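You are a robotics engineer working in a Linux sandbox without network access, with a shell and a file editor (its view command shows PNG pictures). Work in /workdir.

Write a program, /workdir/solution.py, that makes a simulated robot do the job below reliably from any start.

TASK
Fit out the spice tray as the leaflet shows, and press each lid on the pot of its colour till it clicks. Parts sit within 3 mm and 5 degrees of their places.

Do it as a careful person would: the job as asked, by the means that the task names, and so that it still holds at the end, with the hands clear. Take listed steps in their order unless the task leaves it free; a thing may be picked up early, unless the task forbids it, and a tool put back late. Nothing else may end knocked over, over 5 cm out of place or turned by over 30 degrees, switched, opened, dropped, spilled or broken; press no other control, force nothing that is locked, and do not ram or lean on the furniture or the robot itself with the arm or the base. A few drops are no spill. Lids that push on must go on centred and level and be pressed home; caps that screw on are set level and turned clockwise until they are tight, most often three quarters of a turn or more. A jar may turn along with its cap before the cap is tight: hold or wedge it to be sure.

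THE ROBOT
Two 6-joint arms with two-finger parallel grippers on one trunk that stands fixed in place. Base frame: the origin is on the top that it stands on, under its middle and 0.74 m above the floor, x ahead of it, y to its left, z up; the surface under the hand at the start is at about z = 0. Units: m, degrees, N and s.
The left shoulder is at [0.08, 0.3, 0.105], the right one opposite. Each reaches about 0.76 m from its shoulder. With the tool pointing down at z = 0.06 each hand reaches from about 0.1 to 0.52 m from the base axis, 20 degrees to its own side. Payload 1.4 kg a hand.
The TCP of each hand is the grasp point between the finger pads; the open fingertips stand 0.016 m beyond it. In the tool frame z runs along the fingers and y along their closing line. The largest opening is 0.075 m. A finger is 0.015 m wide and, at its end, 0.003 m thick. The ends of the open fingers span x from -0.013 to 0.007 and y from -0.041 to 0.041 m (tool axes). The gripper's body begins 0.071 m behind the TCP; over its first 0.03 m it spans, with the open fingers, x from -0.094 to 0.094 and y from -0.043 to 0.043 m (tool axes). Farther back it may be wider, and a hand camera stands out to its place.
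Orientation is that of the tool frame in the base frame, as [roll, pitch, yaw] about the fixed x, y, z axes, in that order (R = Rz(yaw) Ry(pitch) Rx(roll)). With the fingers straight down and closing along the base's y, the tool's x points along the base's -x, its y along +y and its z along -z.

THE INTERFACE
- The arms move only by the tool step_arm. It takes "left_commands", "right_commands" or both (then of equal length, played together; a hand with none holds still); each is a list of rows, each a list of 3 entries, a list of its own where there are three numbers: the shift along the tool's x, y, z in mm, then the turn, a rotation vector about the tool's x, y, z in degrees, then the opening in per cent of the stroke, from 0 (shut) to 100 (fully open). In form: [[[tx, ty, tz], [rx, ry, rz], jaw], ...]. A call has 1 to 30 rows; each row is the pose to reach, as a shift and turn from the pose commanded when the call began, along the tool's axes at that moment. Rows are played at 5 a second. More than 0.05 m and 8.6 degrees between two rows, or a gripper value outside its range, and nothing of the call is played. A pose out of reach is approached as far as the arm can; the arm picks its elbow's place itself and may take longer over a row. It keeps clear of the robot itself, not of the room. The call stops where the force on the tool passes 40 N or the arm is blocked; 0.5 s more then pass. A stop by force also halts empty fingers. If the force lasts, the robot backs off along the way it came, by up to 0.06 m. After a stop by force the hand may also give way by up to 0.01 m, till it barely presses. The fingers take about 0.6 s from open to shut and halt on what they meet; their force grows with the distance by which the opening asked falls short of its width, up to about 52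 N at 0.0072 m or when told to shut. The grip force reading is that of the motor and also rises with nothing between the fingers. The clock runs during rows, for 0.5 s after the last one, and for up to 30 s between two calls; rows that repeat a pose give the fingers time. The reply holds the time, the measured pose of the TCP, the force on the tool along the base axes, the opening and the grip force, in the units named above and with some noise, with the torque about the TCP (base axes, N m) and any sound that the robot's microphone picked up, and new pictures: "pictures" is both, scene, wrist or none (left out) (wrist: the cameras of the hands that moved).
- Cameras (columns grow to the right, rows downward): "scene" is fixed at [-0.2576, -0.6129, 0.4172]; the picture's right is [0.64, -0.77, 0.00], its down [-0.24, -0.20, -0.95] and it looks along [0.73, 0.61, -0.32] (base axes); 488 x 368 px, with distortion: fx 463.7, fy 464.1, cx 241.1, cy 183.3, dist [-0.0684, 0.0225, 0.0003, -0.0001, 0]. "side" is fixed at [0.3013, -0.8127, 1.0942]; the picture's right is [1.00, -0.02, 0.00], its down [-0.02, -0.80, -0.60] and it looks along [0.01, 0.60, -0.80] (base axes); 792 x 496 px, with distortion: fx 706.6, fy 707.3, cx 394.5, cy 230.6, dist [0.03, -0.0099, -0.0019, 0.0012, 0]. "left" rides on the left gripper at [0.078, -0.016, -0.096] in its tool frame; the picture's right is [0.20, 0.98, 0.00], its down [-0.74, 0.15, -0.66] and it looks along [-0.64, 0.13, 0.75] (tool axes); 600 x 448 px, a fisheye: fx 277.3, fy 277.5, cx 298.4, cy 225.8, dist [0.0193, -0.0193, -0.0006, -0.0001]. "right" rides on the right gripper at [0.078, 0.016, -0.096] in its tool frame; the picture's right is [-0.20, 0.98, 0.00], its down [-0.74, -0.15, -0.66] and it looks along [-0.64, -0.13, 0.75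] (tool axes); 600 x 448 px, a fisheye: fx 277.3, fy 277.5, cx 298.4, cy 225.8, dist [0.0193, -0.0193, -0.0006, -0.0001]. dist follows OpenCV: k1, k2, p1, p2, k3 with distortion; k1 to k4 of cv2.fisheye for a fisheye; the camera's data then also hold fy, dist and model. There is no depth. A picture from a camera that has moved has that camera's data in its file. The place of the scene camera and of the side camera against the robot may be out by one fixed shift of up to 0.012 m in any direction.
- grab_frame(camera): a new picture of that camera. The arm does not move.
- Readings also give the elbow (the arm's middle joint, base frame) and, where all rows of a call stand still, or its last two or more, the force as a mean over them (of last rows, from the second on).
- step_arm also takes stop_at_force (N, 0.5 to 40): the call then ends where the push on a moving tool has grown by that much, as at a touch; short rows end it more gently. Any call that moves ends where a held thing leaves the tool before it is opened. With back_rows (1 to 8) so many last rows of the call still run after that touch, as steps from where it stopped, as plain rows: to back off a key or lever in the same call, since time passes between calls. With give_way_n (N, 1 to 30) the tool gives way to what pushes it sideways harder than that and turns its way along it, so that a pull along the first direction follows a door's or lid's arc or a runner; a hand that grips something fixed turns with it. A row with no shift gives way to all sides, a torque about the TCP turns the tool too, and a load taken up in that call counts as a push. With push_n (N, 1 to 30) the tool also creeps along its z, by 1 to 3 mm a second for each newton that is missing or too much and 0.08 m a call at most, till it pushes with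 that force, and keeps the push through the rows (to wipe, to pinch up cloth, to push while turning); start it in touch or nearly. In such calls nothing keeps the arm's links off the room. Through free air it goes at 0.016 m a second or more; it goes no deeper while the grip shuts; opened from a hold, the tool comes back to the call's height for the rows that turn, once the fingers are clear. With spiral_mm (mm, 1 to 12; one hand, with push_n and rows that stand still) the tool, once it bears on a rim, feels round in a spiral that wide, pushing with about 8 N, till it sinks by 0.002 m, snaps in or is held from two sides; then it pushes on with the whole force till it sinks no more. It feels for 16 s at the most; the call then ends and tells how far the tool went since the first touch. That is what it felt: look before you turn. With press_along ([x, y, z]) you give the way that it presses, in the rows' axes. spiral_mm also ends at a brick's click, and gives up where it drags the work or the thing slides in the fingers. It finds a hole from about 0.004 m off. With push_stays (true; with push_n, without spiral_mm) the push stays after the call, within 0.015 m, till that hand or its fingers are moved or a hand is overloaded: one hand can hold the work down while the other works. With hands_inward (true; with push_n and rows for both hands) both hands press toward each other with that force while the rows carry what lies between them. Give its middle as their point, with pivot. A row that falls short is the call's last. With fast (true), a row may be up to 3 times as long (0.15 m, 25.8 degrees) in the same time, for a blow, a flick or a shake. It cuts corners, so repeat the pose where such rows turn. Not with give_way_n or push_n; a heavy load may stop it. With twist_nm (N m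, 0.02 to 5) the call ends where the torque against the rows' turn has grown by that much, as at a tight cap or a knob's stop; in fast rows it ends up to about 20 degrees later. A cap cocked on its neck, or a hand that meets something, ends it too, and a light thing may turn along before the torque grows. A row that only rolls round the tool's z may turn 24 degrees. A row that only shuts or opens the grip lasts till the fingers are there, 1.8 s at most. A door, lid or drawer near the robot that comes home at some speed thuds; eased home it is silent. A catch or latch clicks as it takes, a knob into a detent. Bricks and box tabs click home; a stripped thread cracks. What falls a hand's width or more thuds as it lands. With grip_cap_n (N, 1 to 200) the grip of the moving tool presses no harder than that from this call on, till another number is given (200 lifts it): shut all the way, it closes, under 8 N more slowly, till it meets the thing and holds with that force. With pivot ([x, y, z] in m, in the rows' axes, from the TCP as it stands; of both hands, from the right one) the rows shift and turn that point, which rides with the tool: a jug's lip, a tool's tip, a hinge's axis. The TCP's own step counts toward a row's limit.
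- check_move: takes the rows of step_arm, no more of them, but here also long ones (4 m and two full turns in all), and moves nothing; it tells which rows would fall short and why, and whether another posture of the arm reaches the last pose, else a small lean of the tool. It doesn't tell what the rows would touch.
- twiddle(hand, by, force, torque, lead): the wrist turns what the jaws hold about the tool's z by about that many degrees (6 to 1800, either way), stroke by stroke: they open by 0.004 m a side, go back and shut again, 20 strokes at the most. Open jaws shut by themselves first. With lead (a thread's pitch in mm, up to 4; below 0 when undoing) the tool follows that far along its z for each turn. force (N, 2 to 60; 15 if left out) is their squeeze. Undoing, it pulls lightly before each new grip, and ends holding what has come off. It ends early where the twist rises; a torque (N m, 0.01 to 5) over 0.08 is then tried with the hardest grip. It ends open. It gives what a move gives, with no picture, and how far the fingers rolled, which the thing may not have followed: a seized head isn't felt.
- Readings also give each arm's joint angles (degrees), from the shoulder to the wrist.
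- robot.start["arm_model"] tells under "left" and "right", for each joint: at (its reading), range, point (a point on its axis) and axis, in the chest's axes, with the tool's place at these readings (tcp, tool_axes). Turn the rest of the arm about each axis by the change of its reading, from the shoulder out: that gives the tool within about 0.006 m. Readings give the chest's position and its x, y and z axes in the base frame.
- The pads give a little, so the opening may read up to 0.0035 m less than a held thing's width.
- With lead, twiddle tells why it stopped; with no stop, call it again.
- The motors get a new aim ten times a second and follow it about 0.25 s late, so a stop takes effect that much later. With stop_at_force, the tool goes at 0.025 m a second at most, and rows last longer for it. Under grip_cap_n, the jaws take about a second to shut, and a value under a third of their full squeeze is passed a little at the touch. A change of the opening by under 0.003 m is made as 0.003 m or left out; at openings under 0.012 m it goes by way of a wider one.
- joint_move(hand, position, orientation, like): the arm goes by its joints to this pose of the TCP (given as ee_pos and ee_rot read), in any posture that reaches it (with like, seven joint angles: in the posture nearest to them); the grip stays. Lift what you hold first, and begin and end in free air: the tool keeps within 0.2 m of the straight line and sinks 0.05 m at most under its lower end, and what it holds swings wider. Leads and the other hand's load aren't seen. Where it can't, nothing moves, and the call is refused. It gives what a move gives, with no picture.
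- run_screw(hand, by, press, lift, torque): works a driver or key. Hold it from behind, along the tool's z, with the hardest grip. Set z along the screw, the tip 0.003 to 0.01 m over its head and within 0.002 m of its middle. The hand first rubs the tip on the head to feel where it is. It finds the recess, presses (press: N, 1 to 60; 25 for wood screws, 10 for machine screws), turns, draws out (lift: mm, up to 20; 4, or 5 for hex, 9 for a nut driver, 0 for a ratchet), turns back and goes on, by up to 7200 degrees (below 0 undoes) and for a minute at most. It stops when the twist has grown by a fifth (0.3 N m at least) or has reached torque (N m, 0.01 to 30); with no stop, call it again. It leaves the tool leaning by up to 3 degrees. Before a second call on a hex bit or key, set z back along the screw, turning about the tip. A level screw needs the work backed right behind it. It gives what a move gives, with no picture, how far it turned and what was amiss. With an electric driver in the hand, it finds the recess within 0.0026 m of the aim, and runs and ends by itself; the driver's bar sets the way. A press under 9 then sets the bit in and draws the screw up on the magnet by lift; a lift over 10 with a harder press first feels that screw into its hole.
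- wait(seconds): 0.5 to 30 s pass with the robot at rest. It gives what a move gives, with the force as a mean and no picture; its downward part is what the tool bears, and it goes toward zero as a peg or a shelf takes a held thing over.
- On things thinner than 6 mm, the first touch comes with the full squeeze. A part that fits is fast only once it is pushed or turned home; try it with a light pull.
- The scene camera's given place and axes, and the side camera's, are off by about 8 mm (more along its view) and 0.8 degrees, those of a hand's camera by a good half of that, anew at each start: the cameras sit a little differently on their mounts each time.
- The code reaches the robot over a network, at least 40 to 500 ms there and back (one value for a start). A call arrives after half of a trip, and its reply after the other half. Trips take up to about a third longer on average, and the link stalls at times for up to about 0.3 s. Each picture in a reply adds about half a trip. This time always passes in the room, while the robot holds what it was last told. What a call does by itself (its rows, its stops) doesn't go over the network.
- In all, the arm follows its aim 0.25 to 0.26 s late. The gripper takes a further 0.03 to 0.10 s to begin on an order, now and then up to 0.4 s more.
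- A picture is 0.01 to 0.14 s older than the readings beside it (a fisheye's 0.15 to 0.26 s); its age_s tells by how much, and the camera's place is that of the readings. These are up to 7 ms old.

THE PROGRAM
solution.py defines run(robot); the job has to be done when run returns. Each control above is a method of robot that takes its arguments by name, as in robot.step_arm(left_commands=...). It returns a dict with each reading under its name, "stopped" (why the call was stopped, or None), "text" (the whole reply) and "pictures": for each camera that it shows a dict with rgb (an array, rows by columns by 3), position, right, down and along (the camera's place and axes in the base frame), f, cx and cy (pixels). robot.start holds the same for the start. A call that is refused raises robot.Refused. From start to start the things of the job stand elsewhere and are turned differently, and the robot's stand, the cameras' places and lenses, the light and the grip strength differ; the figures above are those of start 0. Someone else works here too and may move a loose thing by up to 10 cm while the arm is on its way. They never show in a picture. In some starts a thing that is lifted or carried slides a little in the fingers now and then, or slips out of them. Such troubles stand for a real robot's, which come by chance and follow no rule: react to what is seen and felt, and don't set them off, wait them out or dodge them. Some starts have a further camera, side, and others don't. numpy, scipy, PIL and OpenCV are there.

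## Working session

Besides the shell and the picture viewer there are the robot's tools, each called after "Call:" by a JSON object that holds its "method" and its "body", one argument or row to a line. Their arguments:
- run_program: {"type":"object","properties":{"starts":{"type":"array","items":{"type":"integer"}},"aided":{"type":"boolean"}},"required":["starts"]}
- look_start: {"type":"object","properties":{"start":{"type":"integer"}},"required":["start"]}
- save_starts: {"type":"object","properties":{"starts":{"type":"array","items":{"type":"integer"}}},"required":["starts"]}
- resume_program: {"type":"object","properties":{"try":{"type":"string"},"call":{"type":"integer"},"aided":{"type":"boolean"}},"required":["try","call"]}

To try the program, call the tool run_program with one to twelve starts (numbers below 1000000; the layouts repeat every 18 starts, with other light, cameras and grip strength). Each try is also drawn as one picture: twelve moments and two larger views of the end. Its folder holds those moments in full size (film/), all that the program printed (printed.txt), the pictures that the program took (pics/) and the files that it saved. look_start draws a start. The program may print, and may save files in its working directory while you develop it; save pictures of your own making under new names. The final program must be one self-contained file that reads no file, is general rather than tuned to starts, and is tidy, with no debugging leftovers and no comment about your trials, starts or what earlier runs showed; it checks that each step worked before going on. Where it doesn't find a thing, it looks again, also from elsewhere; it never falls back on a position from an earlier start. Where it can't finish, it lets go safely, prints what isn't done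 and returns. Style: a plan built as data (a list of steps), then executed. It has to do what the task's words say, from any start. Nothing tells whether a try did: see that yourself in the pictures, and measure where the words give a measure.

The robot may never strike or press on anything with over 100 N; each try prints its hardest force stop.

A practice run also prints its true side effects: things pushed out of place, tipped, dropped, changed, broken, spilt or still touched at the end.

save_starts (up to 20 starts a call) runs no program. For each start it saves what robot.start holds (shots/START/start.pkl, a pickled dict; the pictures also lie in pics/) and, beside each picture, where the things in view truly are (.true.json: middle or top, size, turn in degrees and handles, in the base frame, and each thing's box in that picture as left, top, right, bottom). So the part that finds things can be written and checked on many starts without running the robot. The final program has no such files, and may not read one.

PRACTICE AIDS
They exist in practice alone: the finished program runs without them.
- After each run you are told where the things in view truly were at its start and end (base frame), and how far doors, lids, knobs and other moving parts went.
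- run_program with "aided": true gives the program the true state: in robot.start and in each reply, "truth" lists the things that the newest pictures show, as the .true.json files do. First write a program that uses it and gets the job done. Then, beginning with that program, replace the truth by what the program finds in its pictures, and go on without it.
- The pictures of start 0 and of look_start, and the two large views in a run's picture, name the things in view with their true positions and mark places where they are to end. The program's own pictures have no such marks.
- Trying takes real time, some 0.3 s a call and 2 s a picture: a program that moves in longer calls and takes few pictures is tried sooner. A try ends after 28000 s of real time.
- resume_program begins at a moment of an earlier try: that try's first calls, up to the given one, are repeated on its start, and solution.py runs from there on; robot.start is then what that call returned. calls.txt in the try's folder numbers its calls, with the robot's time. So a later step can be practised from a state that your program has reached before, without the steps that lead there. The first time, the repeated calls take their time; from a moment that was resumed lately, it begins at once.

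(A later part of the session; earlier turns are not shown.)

```bash
cd /workdir; cat src/h_bench.py
```

```text
# ---------------------------------------------------------------- knowing where things are

# Stances of an arm (bearing, radius, height, lean, roll): out of the way, and to look round.
PARKING = (25, 0.22, 0.2, 20)
OUTLOOKS = ((25, 0.22, 0.17, 10, -95), (-5, 0.17, 0.17, 8), (0, 0.29, 0.2, 15),
            (-45, 0.25, 0.19, 12))
# Ways to look at a spot from three sides (lean, roll, share of a distance).
GAZES = ((15, 60, 1), (35, 0, 0.9), (15, -60, 1))
WATCHING = (0.24, 0.28, 0.33, 0.38, 0.43)       # distances from which one hand may watch the other
TRAY_SEEN = 0.47        # the share of the tray's edges that a view has to bear out
WIDE_SPANS = (30, 20, 10, 6, 4, 3, 2, 2)
# Ways in which a held part may have slid (along the tool's x and z, in mm) and turned (degrees).
SLIPS = ((0, 0, 0), (0, 6, 0), (0, 0, 12), (0, 0, -12), (7, 3, 0), (-7, 3, 0), (0, 3, 25), (0, 3, -25))


class Bench:
    """The arms, and what is known of the things before them."""

    def __init__(self, robot, parts):
        self.robot, self.tray, self.parts = robot, make_tray(), parts
        self.arms = [Arm(robot, side) for side in ("left", "right")]
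        self.witness = None     # an arm that watches the other at work
        self.fixtures = [make_post(0 * Z, 600)]
        for arm in self.arms:
            self.fixtures += [make_post(arm.chain.base, 140), make_plate(arm.chain.base)]

    def known(self, *excepted):
        return [thing for thing in self.fixtures + [self.tray] + self.parts
                if thing.pose is not None and thing not in excepted]

    def contents(self, *excepted):
        """The tray and the parts in it."""
        return [thing for thing in self.known(*excepted) if thing.placed]

    def nearest_arm(self, spot):
        """The arm nearest to a spot, of those that hold nothing."""
        return min(self.arms, key=lambda arm: (arm.load is not None, norm(spot - arm.chain.base)))

    def fellow(self, arm):
        return next(other for other in self.arms if other is not arm)

    def park(self, arm):
        pose = arm.stance(*PARKING)
        if distance_between(arm.pose, pose) > 40 * MM:
            arm.follow(route_to(arm, pose, arm.opening, self.known(arm.load)))

    def travel(self, arm, pose, opening=None):
        """Bring an arm to a pose over the top of everything, with the other one parked; return the view."""
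        self.witness = None
        self.park(self.fellow(arm))
        return arm.follow(route_to(arm, pose, opening or 0, self.known(arm.load)), opening, look=True)

    def choose_grasp(self, part, *task, limit=BARRED):
        """The best grasp that costs less than a limit and that the robot can reach, or None."""
        self.witness = None
        for _ in range(15):
            grasp = best_grasp(self.arms, part, *task)
            if not grasp or grasp.cost >= limit:
                break
            self.park(self.fellow(grasp.arm))
            tool = grasp.pose @ grasp.hold
            if all(grasp.arm.can_reach(tool @ shift(depth * Z)) for depth in (3 * MM, -HOVER)):
                return grasp
            LOG("veto", grasp.arm.side, grasp.cost)
            part.tried.append((tool, BARRED))
        return None

    def look_round(self, arm):
        return [self.travel(arm, arm.stance(*outlook), 0) for outlook in OUTLOOKS]

    def clear_for(self, arm, poses):
        """At which poses a hand, with its fingers shut, is well clear of everything."""
        points = arm.outline(poses, 0)
        return ((gaps_to(self.known(arm.load), points) > 20 * MM) & (arm.margin(poses) > 4 * DEG)
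                & (points[..., 2].min(-1) > SAFE_HEIGHT))

    def look_at(self, arm, spot, distance, gazes=GAZES):
        """Look at a spot from several sides, from a distance or as near to it as there is room."""
        views, leans = [], np.arange(-30, 60, 3)
        for lean, roll, share in gazes:
            for extra in (0, 0.04, 0.08):
                poses = arm.gazes(spot, leans, roll, share * distance + extra)
                usable = self.clear_for(arm, poses)
                if usable.any():
                    views.append(self.travel(arm, poses[usable][abs(leans - lean)[usable].argmin()], 0))
                    break
        return views

    def post_witness(self, worker, pose):
        """Bring the worker's fellow, if there is room, to where it sees the face of a divider at a pose.

        A hand's own camera sees a divider that it holds end-on, and cannot tell its height and slant.
        """
        arm = self.fellow(worker)
        spot = origin(pose) + 35 * MM * Z
        poses = np.concatenate([arm.gazes(spot, np.arange(0, 60, 4), roll, distance)
                                for roll, distance in zip(*grid(range(-60, 61, 20), WATCHING))])
        poses = poses[self.clear_for(arm, poses)]
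        sights = origin(poses @ arm.mount) - spot
        busy = worker.outline(worker.pose, worker.width)
        for option in poses[np.argsort(-abs(sights @ pose[:3, 1]) / norm(sights) ** 2)]:
            if norm(arm.outline(option, 0)[:, None] - busy).min() > 70 * MM:
                arm.follow(route_to(arm, option, 0, self.known()), 0)
                self.witness = arm
                break

    def testimony(self):
        """The witness's view, shifted so that it shows the tray just where that is known to be."""
        if not self.witness:
            raise Setback("there is no place from which to watch")
        view = self.witness.glance()
        pose, support = self.fit_tray(view, self.tray.pose)
        note("witness", self.tray, view, pose, support)
        if support < TRAY_SEEN:
            raise Setback("the tray is not clearly seen")
        view.correction = self.tray.pose @ inverse(pose)
        return view

    def tour(self, arm):
        """Look round and then at the tray; return the views and where the tray seems to be."""
        views = self.look_round(arm)
        guess, merit = search(views[-1:], self.tray, self.fixtures)
        if merit < PLAUSIBLE:
            guess, merit = search(views, self.tray, self.fixtures)
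        if guess is None:
            raise Setback("the tray is not in sight")
        guess = nearest_spin(self.tray, guess, turn(Z, -45 * DEG))
        return views + self.look_at(arm, origin(guess) + TRAY_TOP / 2 * Z, 0.255), guess

    def sight_tray(self, views, guess):
        """The sightings of the tray in the last views of a tour."""
        fits = [(view, *fit([view], self.tray, guess, (15, 15, 10, 3, 3, 3), (), WIDE_SPANS))
                for view in views[-4:]]
        sightings = [(view, inverse(view.pose) @ pose) for view, pose, support in fits if support > 0.5]
        if len(sightings) < 2:
            raise Setback("the tray is not clearly seen")
        return sightings

    def survey(self):
        """Calibrate the cameras and the arms, and find everything."""
        for arm in self.arms:
            arm.offsets = np.zeros(6)
            calibrate_camera(arm, self.robot.start["pictures"][arm.side])
        tours, guesses = zip(*map(self.tour, self.arms[::-1]))
        for _ in range(3):
            pose, misfit = calibrate_joints(self.arms, sum(map(self.sight_tray, tours, guesses), []))
            guesses = pose, pose
        if misfit > 3:
            raise Setback("the sightings of the tray do not agree")
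        again, support = self.fit_tray(self.travel(self.arms[1], tours[0][-1].tool), pose)
        LOG("again", distance_between(again, pose) / MM, support)
        if support < TRAY_SEEN or distance_between(again, pose) > 8 * MM:
            raise Setback("the tray has been moved meanwhile")
        self.tray.pose, self.tray.merit = pose, SURE
        self.fixtures += find_leaflet(tours[0] + tours[1]) + find_box(tours[0])
        self.fixtures += [find_board(views, depth, self.known()) for views, depth in zip(tours, (200, 280))]
        self.take_stock(tours[0] + tours[1])

    def take_stock(self, views):
        """Find anew all parts that are not yet in their places, the clearest ones first."""
        loose = [part for part in self.parts if not part.placed]
        for part in loose:
            part.pose, part.merit = None, part.round - (part.colour == "black") / 2
        for bar in (SURE, 0):
            for part in sorted(loose, key=lambda part: -part.merit):
                if part.pose is None:
                    pose, part.merit = search(views, part, self.known(part))
                    part.pose = pose if part.merit > bar else None
                    note("stock", part, views[0], part.pose, part.merit)

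    def find(self, part):
        """Look for a part round where it was last seen, and failing that everywhere."""
        for attempt in range(3):
            views, pose, merit = [], None, 0
            if part.pose is not None:
                spot = part.centre * [1, 1, 0] + 25 * MM * Z
                views = self.look_at(self.nearest_arm(spot), spot, 0.15 + part.radius)
            if views:
                pose, merit = search(views, part, self.known(part))
                note("find", part, views[0], pose, merit)
            if merit > (PLAUSIBLE if part.round else 1.5 * PLAUSIBLE):
                part.pose, part.merit = pose, max(merit, SURE)
                if norm(part.centre - spot) < (0.15 if merit > SURE else 0.05):
                    return
            elif merit > PLAUSIBLE / 2 and norm(origin(pose) - spot) > 0.04 and not attempt:
                part.pose = pose
            else:
                self.take_stock(views + [view for arm in self.arms for view in self.look_round(arm)])
                if part.merit > SURE:
                    return
        raise Setback(f"the {part.name} is not in sight")

    def find_tray(self):
        """Look for the tray round where it was last seen."""
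        arm, centre = self.nearest_arm(self.tray.centre), self.tray.centre
        views = self.look_at(arm, centre, 0.3)
        if not any(self.confirm_tray(view) for view in views):
            spots = list(origin(scattered(shift(centre), 0.07)))
            pose, _ = search(views, self.tray, self.fixtures, spots)
            note("find", self.tray, None, pose, _)
            guesses = [] if pose is None else [nearest_spin(self.tray, pose, self.tray.pose)]
            if not any(self.confirm_tray(view, guess) for guess in guesses for view in views):
                raise Setback("the tray is not in sight")

    def confirm(self, part, view):
        """Refine a resting part's pose in a close view; tell whether it is still there."""
        if part.placed:
            return self.confirm_tray(view) and self.confirm_placed(part, view)
        others, masks = self.known(part), [view.masks[False]]
        tilting = 1 if abs(np.sin(2 * tilt_of(part.pose))) < 0.15 else 5
        pose, support = refit([view], part, scattered(part.pose, 4 * MM),
                              (5, 5, 2, tilting, tilting, 4), others)
        merit = merit_of([view], masks, part, pose, others)
        if merit < 1.5 * PLAUSIBLE and support < 0.7:
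            pose, merit = polish(pose, merit, [view], masks, part, others)
        note("confirm", part, view, pose, support, merit)
        there = merit > PLAUSIBLE or support > 0.52
        part.pose, part.merit = (pose, SURE) if there else (part.pose, 0)
        return there

    def fit_tray(self, view, guess):
        level = shift(origin(guess) * [1, 1, 0]) @ turn(Z, heading(guess[:3, 0]))
        guesses = np.r_[scattered(level, 4 * MM), scattered(level, 12 * MM)[1:]]
        return refit([view], self.tray, guesses, (5, 5, 2, 0.6, 0.6, 2), self.known(self.tray))

    def confirm_tray(self, view, guess=None):
        """Refine the tray's pose, and with it those of the parts in it."""
        if view.arm.load:
            view.arm.load.pose = view.tool @ view.arm.grip
        pose, self.tray.merit = self.fit_tray(view, self.tray.pose if guess is None else guess)
        note("tray", self.tray, view, pose, self.tray.merit)
        if self.tray.merit >= TRAY_SEEN:
            motion = pose @ inverse(self.tray.pose)
            for thing in self.contents(view.arm.load):
                thing.pose = motion @ thing.pose
        return self.tray.merit >= TRAY_SEEN

    def confirm_placed(self, part, view):
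        """Refine where a round part stands in the tray, at the height that it has there."""
        pose, support = refit([view], part, scattered(part.pose, 2 * MM), (2, 2, 0.1, 0.1, 0.1, 0.1),
                              self.known(part), self.tray.pose)
        note("placed", part, view, pose, support)
        there = support > 0.33 and norm(origin(pose - part.pose)) < 8 * MM
        part.pose = pose if there else part.pose
        return there

    def confirm_load(self, view, *more):
        """See how the held part lies between the pads; it counts as moved only on clear evidence."""
        arm, part, views = view.arm, view.arm.load, [view, *more]
        if not arm.holds():
            return False
        pose, others = view.tool @ between_pads(part, arm.grip), self.contents(part)
        support = backing = fit(views, part, pose, [0.01] * 6, others, (2,))[1]
        if support < 0.9:
            guesses = [view.tool @ shift([x * MM, 0, z * MM]) @ turn(Y, pitch * DEG, PINCH)
                       @ inverse(view.tool) @ pose for x, z, pitch in SLIPS]
            moved, backing = refit(views, part, guesses, (3, 0.15, 3, 0.1, 5, 0.1), others, view.tool)
            leap = norm(carry(moved, part.corners) - carry(pose, part.corners)).max()
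            before, after = (outline_contrast(view, part, option, others) for option in (pose, moved))
            doubt = 0.02 if more else 0.05 + min(leap / (40 * MM), 0.25) + max(before - after, 0)
            if backing > support + doubt:
                pose, support = moved, backing
        note("load", part, view, pose, support, backing)
        there = support > (0.2 if backing > 0.4 else 0.3)
        if there:
            arm.grip, part.pose = inverse(view.tool) @ pose, pose
        return there


def between_pads(part, held):
    """A part's pose in the tool's frame, centred and squared as the flat pads hold it."""
    axis = held[:3, 2 if part.round else abs(held[1, :3]).argmax()]
    squared = unit(axis * ([1, 0, 1] if part.round else Y))
    hinge = unit(np.cross(axis, squared))
    axes = turn(hinge, angle_about(hinge, axis, squared))[:3, :3] @ held[:3, :3]
    return frame(axes, origin(held @ shift(part.middle)) * [1, 0, 1]) @ shift(-part.middle)


def note(*details):
    pass
```

```bash
cd /workdir; cat src/e_arm.py src/c_vision.py
```

```text
# ---------------------------------------------------------------- the hand

STROKE = 75 * MM
GREY_PATCH = np.s_[425:445, 270:330]

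# The outline of each finger of the left hand as its camera sees it, in mm: from the outer
# root over the tip to the inner root, with y counted outward from the pad.
FINGER_OUTLINES = np.array([
    [(7.35, 24.07, -60.41), (7.6, 23.94, -55.18), (7.66, 7.04, -14.6), (5.21, 2.93, 16.05),
     (4.83, 0.05, 16.0), (-10.44, -0.22, 10.68), (-55.9, 2.58, -42.1)],
    [(4.32, 24.41, -66.62), (8.08, 20.67, -50.45), (8.15, 5.38, -14.4), (5.17, 2.95, 16.02),
     (4.71, 0.08, 15.94), (-7.07, -0.3, 14.74), (-48.18, 1.82, -32.06)]]) * MM


def at_fingers(points, width):
    """Points of one finger, or of each, put on both fingers of an opened hand."""
    return (points + Y * width / 2) * np.array([[[1, -1, 1]], [[1, 1, 1]]])


def hand_screens(width, held):
    """Groups of points in the tool's frame that span what the hand hides from its camera."""
    front = np.array([(7, 0, -60), (8, 25, -60), (8, 24, -54), (8, 7, -15), (7, 0, -15)]) * MM
    tip = np.array([(8, 0, -15), (8, 7, -15), (5, 3, 16), (5, 0, 16), (8, 0, -15)]) * MM
    flare = np.array([(5, 0, 16), (-7, 0, 16), (-56, 0, -40), (-90, 0, -50), (-90, 38, -50),
                      (7, 0, -60), (7, 0, -15)]) * MM
    body = np.array([(8, -56, -58), (8, 56, -58), (8, 56, -130), (8, -56, -130), (8, -56, -58),
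                     (-95, -62, -55), (-95, 62, -55)]) * MM
    parts = (front, tip) if held else (front, tip, flare)
    return [along(body)] + [points for part in parts for points in at_fingers(along(part), width)]


def hand_points(side, width):
    """Points on the outside of the hand, in the tool's frame."""
    ridges = [[(5, 0, 16), (7, 0, -15), (7, 0, -58)], [(5, 3, 16), (8, 7, -15), (8, 24, -55)],
              [(5, 0, 16), (-6, 0, 16), (-20, 0, -2), (-40, 0, -21), (-90, 0, -45)],
              [(5, 3, 16), (-6, 3, 16), (-20, 8, -2), (-40, 18, -21), (-90, 40, -45)]]
    fingers = np.concatenate([along(np.array(ridge) * MM, 4) for ridge in ridges])
    body = np.stack(grid((-95, -44, 8), np.linspace(-62, 62, 5), (-60,)), -1)
    camera = np.array([(x, y + (16 if side == "right" else -16), z) for y in (-16, 0, 16)
                       for x, z in ((66, -100), (87, -88), (103, -110))])
    wrist = np.concatenate([36 * Tube.circle(1, 1) + (-44, 0, z) for z in (-120, -190)])
    return np.concatenate([*at_fingers(np.unique(fingers, axis=0), width),
                           body * MM, camera * MM, wrist * MM])


# ---------------------------------------------------------------- the arms

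TOUCH = 3.0             # N: the least force that is not mere friction in the joints
SHOULDER_RADIUS = 68 * MM
ROW_SHIFT = 35 * MM
ROW_TURN = 7.5 * DEG
STIFFNESS = np.array([75, 75, 75, 10, 10, 10])      # of the joints, in N m a radian


def paced(route, pace):
    """Evenly spaced poses along a route, one for each row of a move."""
    steps = np.array([to_step(step) for step in inverse(route[:-1]) @ route[1:]])
    lengths = np.maximum(norm(steps[:, :3]) / ROW_SHIFT, norm(steps[:, 3:]) / ROW_TURN)
    rows = np.r_[0, np.cumsum(lengths)] / pace
    marks = np.linspace(0, rows[-1], int(rows[-1]) + 2)[1:]
    return [blend(route[int(i)], route[min(int(i) + 1, len(steps))], i % 1)
            for i in np.interp(marks, rows, np.arange(len(route)))]


class Arm:
    """One arm.  Its poses are true ones: readings corrected by the offsets of its joints."""

    def __init__(self, robot, side):
        self.robot, self.side, self.reply = robot, side, robot.start
        self.chain = Chain(robot.start, side)
        self.outward = np.sign(self.chain.base[1])
        self.offsets = np.zeros(6)
        self.opening = STROKE
        self.aim, self.fell_short = self.read_pose, False
        self.load, self.grip, self.span = None, None, 0.0     # a held part, its pose and its width
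        picture = robot.start["pictures"][side]
        axes = np.array([picture[name] for name in ("right", "down", "along")]).T
        self.mount = inverse(self.read_pose) @ frame(axes, picture["position"])
        grey = picture["rgb"][GREY_PATCH].mean((0, 1))
        self.balance = 80 / np.median(picture["rgb"][:200, 100:500].max(2)) * grey.mean() / grey

    def read(self, name):
        return np.array(self.reply[f"{self.side}_{name}"])

    @property
    def read_pose(self):
        axes = Rotation.from_euler("xyz", self.read("ee_rot"), degrees=True).as_matrix()
        return frame(axes, self.read("ee_pos"))

    @property
    def joints(self):
        return self.chain.solve(self.read_pose)

    @property
    def pose(self):
        return self.chain.forward(self.joints + self.offsets)

    @property
    def target(self):
        """The pose to which the tool is drawn."""
        return self.chain.forward(self.chain.solve(self.aim) + self.offsets)

    @property
    def width(self):
        return float(self.read("gripper_width"))

    @property
    def bearing(self):
        """The force with which the hand bears down on something."""
        return self.read("contact_force")[2]

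    def holds(self):
        """Whether the fingers stand as far apart as the held part is wide."""
        return self.width > 1.5 * MM and -4 * MM < self.width - self.span < 2.5 * MM

    def margin(self, poses):
        """How far the joints are from their ends at these poses; below 0 out of reach.

        Each mm that is left between the hand's camera and the shoulder counts as a degree.
        """
        joints = self.chain.solve(poses)
        shoulder = origin(self.chain.link(joints, 1) @ shift(self.chain.points[1]))
        room = norm(origin(poses @ self.mount) - shoulder) - SHOULDER_RADIUS
        return np.minimum(self.chain.margin(joints - self.offsets), room * DEG / MM)

    def stance(self, bearing, radius, height, lean, roll=0):
        """A pose round the arm's base, pointing down and outward; angles in degrees."""
        return (shift(self.chain.base) @ turn(Z, self.outward * bearing * DEG)
                @ shift([radius, 0, height]) @ turn(Y, -lean * DEG)
                @ turn(Z, self.outward * roll * DEG) @ FINGERS_DOWN)

    def gazes(self, spot, leans, roll, distance):
        """For each lean, the pose from which the camera looks at a spot over the fingers."""
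        bearing = heading(spot - self.chain.base) * self.outward / DEG
        poses = np.array([self.stance(bearing, 0, 0, lean, roll) for lean in leans])
        sight = origin(poses @ self.mount @ shift(distance * unit(np.array([0, -0.33, 1]))))
        return shift(spot - sight) @ poses

    def loaded(self, pose, force, point):
        """The pose to draw the tool to, so that it stays at a pose and pushes at a point."""
        joints = self.chain.solve(pose)
        nudges = self.chain.forward(joints + 1e-4 * np.eye(6)) @ inverse(self.chain.forward(joints))
        levers = (carry(nudges, point[None])[:, 0] - point) / 1e-4
        limits = self.chain.range.T + self.offsets + [[DEG], [-DEG]]
        return self.chain.forward(np.clip(joints + levers @ force / STIFFNESS, *limits))

    def commands(self, poses, gain):
        """The rows that lead the tool through the poses, and the aim that they end with.

        The gain is the share of the present miss that is made up for.  It is 0 while the hand
        bears on something: the soft arm then presses as a spring that is drawn to the poses.
        """
        aims = self.chain.forward(self.chain.solve(np.array(poses)) - self.offsets)
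        jaw = float(np.clip(100 * self.opening / STROKE, 0, 100))
        steps = [to_step(pose) for pose in inverse(blend(self.aim, self.read_pose, gain)) @ aims]
        rows = [[(step[:3] / MM).tolist(), (step[3:] / DEG).tolist(), jaw] for step in steps]
        return {f"{self.side}_commands": rows}, aims[-1]

    def can_reach(self, pose):
        """Whether the robot can hold the tool at a pose and keep clear of itself."""
        return "no clear posture" not in self.robot.check_move(**self.commands([pose], 0)[0])["text"]

    def play(self, poses, opening=None, gain=1.0, **options):
        """Make one call that leads the tool through the poses."""
        if opening is not None:
            self.opening = opening
        commands, aim = self.commands(poses, gain)
        self.reply = self.robot.step_arm(**commands, **options)
        self.fell_short = ("out of reach" in self.reply["text"]
                           and distance_between(aim, self.read_pose) > 7 * MM)
        self.aim = self.read_pose if self.reply["stopped"] or self.fell_short else aim

    def follow(self, route, opening=None, look=False, gain=1.0, pace=1.0):
        """Follow a close-set row of poses; with look, return the view from the last."""
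        poses = paced(route, pace)
        while len(poses) > 28:
            self.play(poses[:26], opening, gain)
            self.expect_free_way()
            rest = paced(np.array([self.target, *poses[26:]]), pace)
            if len(rest) > len(poses) - 5:
                raise Setback(f"the {self.side} arm is in its own way")
            poses, gain = rest, 0
        options = {"pictures": "wrist"} if look else {}
        self.play(poses + poses[-1:] * (2 if look else 1), opening, gain, **options)
        self.expect_free_way()
        return View(self, self.reply["pictures"][self.side]) if look else None

    def expect_free_way(self):
        if self.reply["stopped"]:
            raise Setback(f"the {self.side} arm was stopped: {self.reply['stopped']}")

    def go(self, *poses, opening=None, look=False, gain=1.0, pace=1.0):
        """Move straight from pose to pose."""
        route = np.array([blend(self.target, self.pose, gain), *poses])
        return self.follow(route, opening, look, gain, pace)

    def look(self):
        return self.go(self.target, look=True, gain=0)

    def glance(self):
        """The view from an arm at rest, with no move that would disturb the other."""
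        return View(self, self.robot.grab_frame(camera=self.side)["pictures"][self.side])

    def settle(self, pose, tolerance, point, gain=1.0):
        """Move to a pose, and nudge on against friction till a point of the tool is near its place."""
        self.go(pose, gain=gain, pace=0.3)
        for _ in range(7):
            miss = norm(origin((self.pose - pose) @ shift(point)) * [1, 1, 0.5])
            if miss < tolerance or self.fell_short or self.bearing > TOUCH:
                break
            self.play([pose], gain=0.6)
            self.expect_free_way()

    def ease(self):
        """Take back the push of a hand that bears on something."""
        self.go(self.pose, gain=0, pace=0.5)
        for _ in range(3):
            if self.bearing > TOUCH:
                relief = self.loaded(self.target, (self.bearing - 1) * Z, origin(self.pose))
                self.go(relief, gain=0, pace=0.5)
                self.aim = self.read_pose

    def squeeze(self, opening):
        self.play([self.target] * 2, opening, gain=0)

    def outline(self, poses, width):
        """Points on the hand and on the motor of the wrist, for each pose of the tool."""
        rim = rotate(turn(self.chain.axes[4], np.arange(6) * np.pi / 3), 34 * MM * self.chain.axes[1])
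        motor = self.chain.wrist + 105 * MM * self.chain.axes[4] + rim
        return np.concatenate([carry(poses, hand_points(self.side, width)),
                               carry(self.chain.link(self.chain.solve(poses), 4), motor)], -2)



# ---------------------------------------------------------------- pictures

IMAGE_RADIUS = 282      # pixels: the part of a fisheye's picture that is of use


class View:
    """A picture of a hand's camera, with the state of the arm when it was taken."""

    def __init__(self, arm, picture):
        self.arm, self.joints, self.width = arm, arm.joints, arm.width
        self.correction = np.eye(4)
        self.focal = np.array([picture["f"], picture["fy"]])
        self.centre = np.array([picture["cx"], picture["cy"]])
        self.lens = np.r_[picture["dist"][::-1], 1]
        self.image = cv2.GaussianBlur(picture["rgb"].astype(np.float32), (0, 0), 0.6)
        self.image *= arm.balance
        self.masks = {held: self.open_to(held) for held in (False, True)}
        self.likeness = classify(self.image, self.masks[False])

    @property
    def tool(self):
        return self.arm.chain.forward(self.joints + self.arm.offsets)

    @property
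    def pose(self):
        return self.correction @ self.tool @ self.arm.mount

    def project(self, points):
        """The pixels of points that are given in the camera's frame."""
        aside = np.hypot(points[..., 0], points[..., 1]) + 1e-12
        angle = np.arctan2(aside, points[..., 2])
        bent = angle * np.polyval(self.lens, np.minimum(angle, 1.3) ** 2)
        return points[..., :2] * (bent / aside)[..., None] * self.focal + self.centre

    def rays(self, pixels):
        """The directions of pixels in the camera's frame."""
        offset = (pixels - self.centre) / self.focal
        angle = bent = norm(offset)[..., None]
        for _ in range(5):
            angle = bent / np.polyval(self.lens, np.minimum(angle, 1.3) ** 2)
        return np.concatenate([unit(offset) * np.sin(angle), np.cos(angle)], -1)

    def cover(self, mask, points, grow=0):
        """Clear the patch of a mask that points in the camera's frame span."""
        if len(points):
            outline = cv2.convexHull(self.project(points).round().astype(np.int32))
            cv2.fillConvexPoly(mask, outline, 0)
            cv2.polylines(mask, [outline], True, 0, 1 + 2 * grow)

    def open_to(self, held=False):
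        """1 where the hand does not hide the room (or a thing that it holds), else 0."""
        mask = np.zeros(self.image.shape[:2], np.float32)
        cv2.circle(mask, tuple(self.centre.round().astype(int)), IMAGE_RADIUS, 1, -1)
        mask[[0, -1]] = mask[:, [0, -1]] = 0
        for part in hand_screens(self.width, held):
            self.cover(mask, carry(inverse(self.arm.mount), part), 2)
        return mask


def sample(image, pixels):
    """An image's values at pixels, with bytes taken as shares of 255; 0 outside it."""
    flat = pixels.reshape(-1, pixels.shape[-2], 2).astype(np.float32)
    values = cv2.remap(image, flat[..., 0], flat[..., 1], cv2.INTER_LINEAR)
    full = np.float32(255 if image.dtype == np.uint8 else 1)
    return values.reshape(pixels.shape[:-1] + image.shape[2:]) / full


# How each material looks.  Glow grows with saturation and brightness; tint is saturation
# without the noise of dark pixels; shade is brightness, without highlights, against that around.
LOOKS = {
    "wood": dict(hue=(29, 48), saturation=(0.28, 0.58), brightness=(0.27, 9)),
    "hollow": dict(hue=(28.5, 42), saturation=(0.44, 9), brightness=(-1, 0.38)),
    "tray": dict(hue=(16, 28.5), saturation=(0.42, 9), glow=(-1, 0.96)),
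    "any wood": dict(hue=(-15, 58), saturation=(0.28, 9)),
    "paper": dict(saturation=(-1, 0.17), brightness=(0.5, 9)),
    "board": dict(saturation=(-1, 0.25), greenness=(-1, 0.11), brightness=(0.17, 0.47)),
    "green": dict(hue=(105, 150), saturation=(0.31, 9)),
    "yellow": dict(hue=(39, 58), saturation=(0.52, 9), glow=(0.85, 9)),
    "red": dict(hue=(-15, 12), saturation=(0.3, 9)),
    "black": dict(tint=(-1, 0.15), shade=(-1, 0.64)),
    "orange": dict(hue=(12, 30), saturation=(0.4, 9), glow=(0.92, 9)),
    "blue": dict(hue=(200, 240), saturation=(0.3, 9))}
SOFTNESS = dict(hue=5, saturation=0.1, brightness=0.12, glow=0.12, tint=0.08, shade=0.25,
                greenness=0.08)


def classify(image, mask):
    """For each material, how much each pixel looks like it, from 0 to 255."""
    hue, saturation, value = cv2.split(cv2.cvtColor(image / 255, cv2.COLOR_RGB2HSV))
    around = cv2.blur(value * mask, (141, 141)) / (cv2.blur(mask, (141, 141)) + 1e-6)
    traits = dict(hue=(hue + 60) % 360 - 60, saturation=saturation, brightness=value,
                  glow=saturation + 0.6 * value, tint=saturation * value / (value + 0.05),
                  greenness=image @ np.float32([-0.5, 1, -0.5]) / (255 * value + 1),
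                  shade=cv2.morphologyEx(value, cv2.MORPH_OPEN, np.ones((5, 5))) / (around + 1e-6))
    return {material: cv2.convertScaleAbs(np.prod([
        np.clip(0.5 + np.minimum(traits[name] - low, high - traits[name]) / SOFTNESS[name], 0, 1)
        for name, (low, high) in look.items()], 0), alpha=255) for material, look in LOOKS.items()}


# ---------------------------------------------------------------- fitting models to pictures

def pixel_normals(view, local, points, tangents):
    """The pixels of edge points, and the directions across the edges there."""
    pixels = view.project(carry(local, points))
    ahead = unit(view.project(carry(local, points + 0.1 * MM * tangents)) - pixels)
    return pixels, ahead[:, ::-1] * [1, -1]


def hidden(view, rays, depths, others, motion):
    """Which points (rays in the camera's frame, and depths) lie behind other things.

    The things in the tray are taken along by a motion.
    """
    behind = np.zeros(len(rays), bool)
    for other in others:
        camera = inverse(motion @ other.pose if other.placed else other.pose) @ view.pose
        towards, turned = other.middle - origin(camera), rotate(camera, rays)
        near = norm(np.cross(turned, towards)) < other.radius
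        if near.any():
            behind[near] |= other.cast(origin(camera), turned[near])[0] < depths[near] - MM
    return behind


def visible_edges(view, thing, pose, others):
    """Points on the edges that a view shows clearly, their directions and the two materials."""
    local = inverse(view.pose) @ pose
    eye = origin(inverse(local))
    points, tangents = map(np.concatenate, zip(*(
        edge for solid in thing.solids for edge in solid.edges(eye, thing.step))))
    pixels, across = pixel_normals(view, local, points, tangents)
    probes = view.rays(pixels + np.array([-1.5, -0.04, 0.04, 1.5])[:, None, None] * across)
    depth, material, face = (values.reshape(4, -1) for values in
                             thing.cast(eye, probes.reshape(-1, 3) @ local[:3, :3]))
    sharp = thing.colour != "wood"      # a divider's edges are rounded: only its outline is clear
    surface, distance = 3 * material + face * sharp, norm(points - eye)
    keep = ((abs(depth[1:3].min(0) - distance) < 2 * MM)
            & ((surface[1] != surface[2]) | sharp & (abs(depth[1] - depth[2]) > 3 * MM))
            & (surface[0] == surface[1]) & (surface[2] == surface[3])
            & (sample(view.masks[thing is view.arm.load], pixels) > 0.9))
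    motion = pose @ inverse(thing.pose) if thing.kind == "tray" and thing.pose is not None else np.eye(4)
    keep[keep] = ~hidden(view, probes[1, keep], distance[keep], others, motion)
    return points[keep], tangents[keep], material[1:3, keep]


def seek_edges(view, pixels, across, sides, span):
    """How far from each pixel its edge lies, and how clear it is.

    Over a wide span the edge is where the expected materials meet, over a narrow one
    where the colour changes most.
    """
    offsets = np.arange(-span - 2, span + 2.1, 0.5)
    lines = pixels[:, None] + offsets[:, None] * across[:, None]
    if span > 3:
        profile = sum(sample(view.likeness[MATERIALS[m]], lines)
                      * (1.0 * (sides[1] == m) - (sides[0] == m))[:, None]
                      for m in set(sides.ravel()) - {0}) + 0 * lines[..., 0]
        strength = sum(np.roll(profile, -k, 1) - np.roll(profile, k, 1) for k in (2, 4)) / 1.5
    else:
        sideways = (across[:, ::-1] * [1, -1])[:, None]
        profile = sum(sample(view.image, lines + k * sideways) for k in (-1, 0, 1)) / 3
        strength = (norm(np.roll(profile, -1, 1) - np.roll(profile, 1, 1))
                    / (norm(profile) + 100) - 0.012) / 0.04
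    best = 4 + (strength * np.exp(-0.5 * (offsets / span) ** 2))[:, 4:-4].argmax(1)
    before, peak, after = (strength[np.arange(len(best)), best + k] for k in (-1, 0, 1))
    refined = np.clip((after - before) / np.maximum(2 * peak - before - after, 1e-6), -2, 2)
    return offsets[best] + refined / 4, np.clip(peak, 0, 1)


def outline_contrast(view, thing, pose, others):
    """How much more a view shows of a thing's colour just inside its outline than just outside."""
    points, tangents, sides = visible_edges(view, thing, pose, others)
    inward = np.diff(1.0 * (sides == MATERIALS.index(thing.colour)), axis=0)[0]
    if not inward.any():
        return 0.0
    pixels, across = pixel_normals(view, inverse(view.pose) @ pose, points, tangents)
    ahead, behind = (sample(view.likeness[thing.colour], pixels + k * across) for k in (2, -2))
    return inward @ (ahead - behind) / abs(inward).sum()


def fit_edges(views, edges_of, pose, anchor, spread, spans):
    """Move a pose till its edges lie on those in the views.

    The spread tells how far the pose may be out along and about the anchor's axes.
    Returns the pose and the share of its edges that the views bear out.
    """
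    step, stiffness = np.zeros(6), np.diag(np.array(spread) ** -2.0)
    for span in spans:
        poses = np.array([anchor @ from_step(step + nudge) @ inverse(anchor) @ pose
                          for nudge in 1e-4 * np.eye(7, 6, -1)])
        found = []
        for view in views:
            local = inverse(view.pose) @ poses
            points, tangents, sides = edges_of(view, poses[0])
            if len(points):
                pixels, across = pixel_normals(view, local[0], points, tangents)
                slopes = dot(view.project(carry(local[1:], points)) - pixels, across).T / 1e-4
                found.append((slopes, *seek_edges(view, pixels, across, sides, span)))
        if sum(len(part[0]) for part in found) < 20:
            return pose, 0.0
        slopes, gaps, clarity = map(np.concatenate, zip(*found))
        change = np.zeros(6)
        for width in span * np.array([1, 0.6, 0.4, 0.3, 0.2, 0.2, 0.2, 0.2]):
            weights = clarity / (1 + ((gaps - slopes @ change) / width) ** 2) / (span / 2) ** 2
            change = np.linalg.solve(slopes.T * weights @ slopes + stiffness,
                                     slopes.T * weights @ gaps - stiffness @ step)
        step += change
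    support = np.mean(clarity * (abs(gaps - slopes @ change) < 0.4 * span))
    return anchor @ from_step(step) @ inverse(anchor) @ pose, support


def fit(views, thing, pose, spread, others, spans, axes=np.eye(4)):
    """Fit a thing to views; the spread is in mm and degrees, along and about the given axes."""
    anchor = frame(axes[:3, :3], origin(pose @ shift(thing.middle)))
    return fit_edges(views, lambda view, now: visible_edges(view, thing, now, others), pose,
                     anchor, np.array(spread) * np.repeat([MM, DEG], 3), spans)


def refit(views, thing, guesses, spread, others, axes=np.eye(4)):
    """Fit a thing to close views from guess after guess, till two fits agree on a good pose."""
    fits = []
    for guess in guesses:
        fits += [fit(views, thing, guess, spread, others, spans, axes)
                 for spans in ((12, 7, 4, 3, 2, 2), (3, 3, 3, 2, 2))]
        fits.sort(key=score_of, reverse=True)
        (best, support), (rival, _) = fits[:2]
        if support > 0.7 and norm(origin(best - rival)) < MM:
            break
    return fits[0]


def scattered(pose, radius):
    """A pose, and a ring of poses round it."""
    return shift(np.r_[[0 * Z], radius * Tube.circle(1, 1)]) @ pose
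```

```bash
cd /workdir; cat src/b_shapes.py; cat dev/off.py; cat src/j_plan.py
```

```text
# ---------------------------------------------------------------- solids
# Solids are given in mm.  Each tells where rays hit it, where its edges and faces lie
# and how far points are from it.

def spaced(low, high, step):
    """The middles of equal pieces of a range, each about a step long."""
    count = max(1, round((high - low) / step))
    return low + (np.arange(count) + 0.5) * (high - low) / count


class Block:
    def __init__(self, material, *ranges):
        self.material = material
        self.low, self.high = np.sort(ranges).T * MM

    def hit(self, eye, rays):
        """The depth at which each ray enters, and through which kind of face."""
        ends = np.array([self.low - eye, self.high - eye])[:, None] / (rays + 1e-12)
        near, far = ends.min(0), ends.max(0)
        depth = near.max(-1)
        return np.where((depth > 0) & (depth < far.min(-1)), depth, FAR), near.argmax(-1)

    def edges(self, eye, step):
        """Points on the edges, with the edges' directions."""
        for axis in range(3):
            values = list(zip(self.low, self.high))
            values[axis] = spaced(*values[axis], step)
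            points = np.stack(grid(*values), -1)
            yield points, np.eye(3)[axis] + 0 * points

    def faces(self, step):
        """Points on the faces, with normals as long as the areas that they stand for."""
        size = self.high - self.low
        for axis in range(3):
            for level, sign in ((self.low[axis], -1), (self.high[axis], 1)):
                values = [spaced(low, high, step) for low, high in zip(self.low, self.high)]
                values[axis] = [level]
                points = np.stack(grid(*values), -1)
                area = size.prod() / size[axis] / len(points)
                yield points, sign * area * np.eye(3)[axis] + 0 * points

    def distance(self, points):
        beyond = np.maximum(self.low - points, points - self.high)
        return norm(np.maximum(beyond, 0)) + np.minimum(beyond.max(-1), 0)


class Tube:
    """An upright cylinder, maybe hollow.  A blunt upper edge shows only as an outline."""

    def __init__(self, material, radii, heights, blunt=False):
        self.material, self.blunt = material, blunt
        self.inner, self.outer = np.array(radii) * MM
        self.bottom, self.top = np.array(heights) * MM

    def hit(self, eye, rays):
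        def crossings(radius):
            square = dot(rays[:, :2], rays[:, :2]) + 1e-12
            middle = -rays[:, :2] @ eye[:2] / square
            gap = middle ** 2 - (eye[:2] @ eye[:2] - radius ** 2) / square
            half = np.sqrt(abs(gap)) * np.sign(gap)
            return middle - half, middle + half

        caps = (np.array([[self.bottom], [self.top]]) - eye[2]) / (rays[:, 2] + 1e-12)
        wall_in, wall_out = crossings(self.outer)
        bore_in, bore_out = crossings(self.inner)
        depth = np.maximum(caps.min(0), wall_in)
        in_bore = (bore_in < depth) & (depth < bore_out)
        face = np.where(in_bore, 1, np.where(wall_in < depth, 2, 0))
        depth = np.where(in_bore, bore_out, depth)
        return np.where((depth > 0) & (depth < np.minimum(caps.max(0), wall_out)), depth, FAR), face

    @staticmethod
    def circle(radius, step):
        angles = spaced(0, 2 * np.pi, min(step / radius, 0.8))
        return np.stack([np.cos(angles), np.sin(angles), 0 * angles], -1)

    def edges(self, eye, step):
        for radius in filter(None, (self.inner, self.outer)):
            spokes = self.circle(radius, step)
            shown = spokes[spokes @ eye < radius] if self.blunt else spokes
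            yield radius * spokes + self.bottom * Z, np.cross(Z, spokes)
            yield radius * shown + self.top * Z, np.cross(Z, shown)
        if norm(eye[:2]) > self.outer:
            aside = np.arccos(self.outer / norm(eye[:2]))
            angles, heights = grid(heading(eye) + np.array([-aside, aside]),
                                   spaced(self.bottom, self.top, step))
            points = np.stack([self.outer * np.cos(angles), self.outer * np.sin(angles), heights], -1)
            yield points, Z + 0 * points

    def faces(self, step):
        spokes = self.circle(self.outer, step)
        heights = spaced(self.bottom, self.top, step)
        area = 2 * np.pi * self.outer * (self.top - self.bottom) / len(spokes) / len(heights)
        for height in heights:
            yield self.outer * spokes + height * Z, area * spokes
        radii = spaced(self.inner, self.outer, step)
        for radius in radii:
            spokes = self.circle(radius, step)
            area = 2 * np.pi * radius * (self.outer - self.inner) / len(spokes) / len(radii)
            for height, sign in ((self.bottom, -1), (self.top, 1)):
                yield radius * spokes + height * Z, sign * area * Z + 0 * spokes

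    def distance(self, points):
        beyond = np.stack([norm(points[..., :2]) - self.outer,
                           np.maximum(self.bottom - points[..., 2], points[..., 2] - self.top)], -1)
        return norm(np.maximum(beyond, 0)) + np.minimum(beyond.max(-1), 0)


class Thing:
    """A rigid thing.  Its frame lies in the middle of its underside, with z up.

    The solids show it as it is; the hull is a plainer form without hollows.
    """

    def __init__(self, kind, colour, solids, hull, step):
        self.kind, self.colour, self.solids, self.hull = kind, colour, solids, hull
        self.round = isinstance(hull[0], Tube)
        self.name = f"{colour} {kind}" if colour in COLOURS else kind
        self.step = step * MM
        self.pose, self.merit = None, 0.0
        self.placed = kind == "tray"    # whether it is the tray or has its place in it
        self.dropped = False            # whether it has fallen, and so may lie in or on the tray
        self.tried = []         # the tool's poses in attempts to take it, and the cost of a repeat
        self.skin = []
        for solid in hull:
            points, normals = map(np.concatenate, zip(*solid.faces(2.5 * self.step)))
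            bare = self.distance(points + 0.2 * MM * unit(normals)) > 0
            self.skin.append((solid.material, points[bare], normals[bare]))
        self.corners = np.concatenate([points for solid in hull
                                       for points, _ in solid.edges(Z, 2.5 * self.step)])
        self.middle = (self.corners.min(0) + self.corners.max(0)) / 2
        self.radius = norm(self.corners - self.middle).max()

    @property
    def centre(self):
        return origin(self.pose @ shift(self.middle))

    def distance(self, points):
        return np.min([solid.distance(points) for solid in self.hull], 0)

    def lowest(self, poses):
        return carry(poses, self.corners)[..., 2].min(-1)

    def rested(self, poses, level):
        """The poses, raised or lowered till the thing rests on a level."""
        return shift(Z * (level - self.lowest(poses))[..., None]) @ poses

    def cast(self, eye, rays):
        """For rays in the thing's frame: the depth, the material and the kind of face met."""
        depths, faces = map(np.array, zip(*(solid.hit(eye, rays) for solid in self.solids)))
        first, each = depths.argmin(0), np.arange(len(rays))
        materials = np.array([MATERIALS.index(solid.material) for solid in self.solids])
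        met = depths[first, each] < FAR
        return depths[first, each], np.where(met, materials[first], 0), faces[first, each] * met


# ---------------------------------------------------------------- the parts

FAR = 9.0
COLOURS = ("green", "yellow", "red", "black", "orange", "blue")
MATERIALS = ("unknown", "wood", "hollow", "tray", "any wood", "paper", "board", "hand") + COLOURS
BOARD_TOP = 18 * MM
TRAY_FLOOR = 8 * MM
TRAY_TOP = 36 * MM
CELL_PITCH = 56 * MM
POT_HEIGHT = 42 * MM
PLUG_DEPTH = 5 * MM     # how far a closed lid reaches into its pot


def make_tray():
    solids = [Block("tray", (-86, 86), (-58, 58), (1, 8.3))]
    hull = [Block("any wood", (-82, 82), (-54, 54), (0, 36))]
    for s in (-1, 1):
        hull += [Block("tray", (-91, 91), (s * 54, s * 63), (0, 36)),
                 Block("tray", (s * 82, s * 91), (-54, 54), (0, 36))]
        solids += [Block("tray", (-91, 91), (s * 58, s * 63), (1, 36)),
                   Block("tray", (s * 86, s * 91), (-58, 58), (1, 36))]
        solids += [Block("tray", span, (s * 54, s * 58), (8, 36))
                   for span in ((-86, -30.3), (-25.7, 25.7), (30.3, 86))]
        solids += [Block("tray", (s * 82, s * 86), span, (8, 36))
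                   for span in ((-54, -2.3), (2.3, 54))]
    return Thing("tray", "tray", solids, hull, 5)


def make_divider(kind):
    if kind == "long divider":
        half, whole, notched = 85.5, (0, 14), (14, 28)
        spans = ((-half, -30.3), (-25.7, 25.7), (30.3, half))
    else:
        half, whole, notched = 57.5, (14, 28), (0, 14)
        spans = ((-half, -2.3), (2.3, half))
    solids = [Block("wood", (-half, half), (-2, 2), whole)]
    solids += [Block("wood", span, (-2, 2), notched) for span in spans]
    return Thing(kind, "wood", solids, [Block("wood", (-half, half), (-2, 2), (0, 28))], 2.5)


def make_pot(colour):
    rim = Tube("wood", (17.65, 21.8), (35, 42))
    solids = [rim, Tube(colour, (17.8, 21.8), (0.8, 35)), Tube(colour, (0, 17.8), (0.8, 2)),
              Tube("hollow", (17.64, 17.8), (2, 41.99)), Tube("hollow", (0, 17.8), (2, 4))]
    hull = [rim, Tube(colour, (0, 21.8), (0, 35)), Tube("hollow", (0, 17.65), (35, 42))]
    return Thing("pot", colour, solids, hull, 2.5)


def make_lid(colour):
    solids = [Tube("wood", (0, 17.3), (0, 6)), Tube(colour, (0, 22.1), (6, 9.6), blunt=True),
              Tube(colour, (0, 7.2), (9.6, 22.4), blunt=True)]
    return Thing("lid", colour, solids, solids, 2)


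def make_board(depth):
    slab = [Block("board", (-depth / 2, depth / 2), (-121, 121), (0, 18))]
    return Thing("board", "board", slab, slab, 8)


def make_leaflet():
    sheet, with_stand = ([Block("paper", (-210, 210), (back, 3), (0, 300))] for back in (-3, -36))
    return Thing("leaflet", "paper", sheet, with_stand, 12)


def make_box():
    """The open wooden box beside the boards; its frame lies in its corner nearest to the trunk."""
    blocks = [Block("any wood", (0, 240), (-360, 0), (0, 90)),
              Block("any wood", (228, 300), (-360, 0), (90, 330))]
    return Thing("box", "any wood", blocks, blocks, 12)


def make_post(position, height):
    """The foot of an arm or of the trunk, with a column up to a height in mm."""
    column = [Tube("hand", (0, 55), (0, 100)), Tube("hand", (0, 30), (100, height))]
    post = Thing("post", "hand", column, column, 10)
    post.pose = shift(position)
    return post


def make_plate(position):
    """The plate on which an arm stands."""
    slab = [Block("hand", (-42, 42), (-106, 106), (0, 10))]
    plate = Thing("plate", "hand", slab, slab, 10)
    plate.pose = shift(position)
    return plate


"""offline helpers"""
import sys,os; sys.path[:0]=['/workdir','/workdir/dev']; os.chdir('/workdir')
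import build; _t='/tmp/sol%d.py'%os.getpid(); open(_t,'w').write(build.source()); os.replace(_t,'/tmp/sol.py'); sys.path.insert(0,'/tmp')
from sol import *
import sol
from tools import *
np.set_printoptions(precision=2,suppress=True,linewidth=180)
class Fake:
    def __init__(s,start): s.start=start
def setup(run,cal=True):
    L=plog(run); rb=Fake(L[0][2]); arms={h:Arm(rb,h) for h in ('left','right')}
    for h,a in arms.items():
        if cal and not calibrate_camera(a,rb.start['pictures'][h]): print('finger fit failed',run,h)
    return L,arms
def view_at(L,arms,i,h=None):
    r=L[i][2]; h=h or [k for k in r['pictures'] if k in arms][0]; arms[h].reply=r; return View(arms[h],r['pictures'][h])
def all_views(L,arms): return [view_at(L,arms,i,h) for i in range(1,len(L)) for h in arms if h in (L[i][2].get('pictures') or {})]
def make(t):
    n=t['name'].split()
    if n[-1]=='tray': th=make_tray()
    elif n[-1]=='divider': th=make_divider(t['name'])
    elif n[-1]=='pot': th=make_pot(n[0])
    elif n[-1]=='lid': th=make_lid(n[0])
    else: return None
    th.pose=shift(t['centre'])@turn(Z,t['yaw']*DEG)@shift(-th.middle); th.t=t; return th
def overlay(v,items,scale=2,box=None,g=.75):
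    a=(255*(np.clip(v.image,0,255)/255)**g).astype(np.uint8); x0,y0,x1,y1=box or (0,0,600,448)
    x0=max(0,x0);y0=max(0,y0)
    a=cv2.resize(a[y0:y1,x0:x1],None,fx=scale,fy=scale,interpolation=cv2.INTER_CUBIC)
    for th,pose in items:
        p,_,_=visible_edges(v,th,pose,[])
        for u in v.project(carry(inverse(v.pose)@pose,p)):
            c=(int(round((u[0]-x0+.5)*scale-.5)),int(round((u[1]-y0+.5)*scale-.5))); cv2.circle(a,c,1 if scale>2 else 0,(0,255,255),-1)
    return a
def around(v,th,pose,r=60):
    u=v.project(origin(inverse(v.pose)@pose@shift(th.middle))); u=np.clip(u,[r,r],[600-r,448-r]).astype(int); return (u[0]-r,u[1]-r,u[0]+r,u[1]+r)
def mmdeg(s): return np.r_[s[:3]/MM,s[3:]/DEG]
RUNS=['007_start%d'%s for s in (20,21,22,23,24,26,30,31,32,33,34,35)]
_g=sol.__dict__; exec(open('/workdir/dev/devtail.py').read(),_g)
restore=_g['restore']; md=_g['md']; overlay2=_g['overlay']
def fits(run):
    f=open(glob.glob(f'/workdir/runs/{run}*/fits.pk')[0],'rb'); L=[]
    while True:
        try: L.append(pickle.load(f))
        except Exception: return L
def thing_named(n):
    w=n.split(); return make_tray() if n=='tray' else make_divider(n) if w[-1]=='divider' else make_pot(w[0]) if w[-1]=='pot' else make_lid(w[0])
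def show_fits(run,calls,scale=2,box=None,cols=2,base=0,out='pics/m.png'):
    """overlay of the logged fits at these calls"""
    L=plog(run); F=fits(run); ims=[]
    ck=sorted(glob.glob(f'/workdir/runs/{run}*/ck_*'))
    bench=_g['_U'](open(ck[0],'rb')).load()[1][0]
    for n in calls:
        fs=[f for f in F if f[0]==n]; r=L[n-base][2]; side=[k for k in r['pictures'] if k in('left','right')][0]
        arm=[a for a in bench.arms if a.side==side][0]; arm.reply=r; arm.load=None; v=View(arm,r['pictures'][side]); items=[]
        for f in fs:
            th=thing_named(f[2]); th.pose=v.pose@inverse(f[4])@f[7]
            if f[1]=='load': arm.load=th
            items.append(th)
        im=overlay2(v,[(t,t.pose,[o for o in items if o is not t]) for t in items],scale,box)
        cv2.putText(im,str(n),(5,18),0,.6,(255,255,0),2); ims.append(im)
    mosaic(ims,cols,out)
def logged(run,base,sel=None):
    """(view, thing at logged pose in view's world, what, n) of logged fits"""
    L=plog(run); ck=sorted(glob.glob(f'/workdir/runs/{run}*/ck_*')); bench=_g['_U'](open(ck[0],'rb')).load()[1][0]; last=None
    for f in fits(run):
        if sel and not sel(f): continue
        if last!=f[0]:
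            i=f[0]-base; r=L[i][2]; arm=[a for a in bench.arms if a.side==f[3]][0]; arm.reply=r if 'clock' in r and f[3]+'_ee_pos' in r else L[i-1][2]; v=View(arm,r['pictures'][f[3]]); last=f[0]
        th=thing_named(f[2]); th.pose=v.pose@inverse(f[4])@f[7]; arm.load=th if f[1]=='load' else None
        yield v,th,f[1],f[0]
_g['LOG']=lambda *a: None
def survey_views(run):
    bench,_=restore(run,'s0'); f=open(glob.glob(f'/workdir/runs/{run}*/log.pk')[0],'rb'); n0=int(glob.glob(f'/workdir/runs/{run}*/ck_s0_*')[0].split('_')[-1][:-3]); V=[]
    for i in range(n0+1):
        n,kw,r=pickle.load(f)
        for a in bench.arms:
            if i and a.side in (r.get('pictures') or {}): a.reply=r; V.append(View(a,r['pictures'][a.side]))
    return bench,V
# ---------------------------------------------------------------- the job

TRIES = 12


@dataclass
class Step:
    skill: callable
    part: Thing
    place: np.ndarray       # the part's pose in the tray's frame
    base: Thing = None      # the pot that a lid goes on


def make_plan():
    """The steps of the leaflet, in its order."""
    dividers = [Step(slot, make_divider("long divider"), shift(TRAY_FLOOR * Z))]
    dividers += [Step(slot, make_divider("short divider"),
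                      shift([x * CELL_PITCH, 0, TRAY_FLOOR]) @ turn(Z, 90 * DEG)) for x in (0.5, -0.5)]
    pots = [Step(stand, make_pot(colour), shift([x * CELL_PITCH, y * CELL_PITCH, TRAY_FLOOR]))
            for colour, y, x in zip(COLOURS, *grid((0.5, -0.5), (1, 0, -1)))]
    lids = [Step(cap, make_lid(pot.part.colour), pot.place @ shift((POT_HEIGHT - PLUG_DEPTH) * Z), pot.part)
            for pot in pots]
    dividers = [step for divider in dividers for step in (divider, replace(divider, skill=tamp))]
    return dividers + pots + lids + [replace(lid, skill=trim) for lid in lids]


def persist(bench, action, *arguments):
    """Do an action; after a setback, recover and do it again.  Tell whether it got done."""
    for attempt in range(TRIES):
        try:
            if attempt:
                recover(bench, afresh=attempt % 3 == 0)
            action(bench, *arguments)
            return True
        except (Setback, bench.robot.Refused) as setback:
            print(f"setback: {setback}")
            LOG("SETBACK", setback)
    return False


def run(robot):
    plan = make_plan()
    bench = Bench(robot, list(dict.fromkeys(step.part for step in plan)))
    if persist(bench, Bench.survey):
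        MARK(bench, plan)
        while plan and persist(bench, plan[0].skill, plan[0]):
            plan.pop(0)
            MARK(bench, plan)
    undone = ", ".join(f"{step.skill.__name__} the {step.part.name}" for step in plan)
    print(f"not done: {undone}" if plan else "all steps are done")
    persist(bench, withdraw)
```

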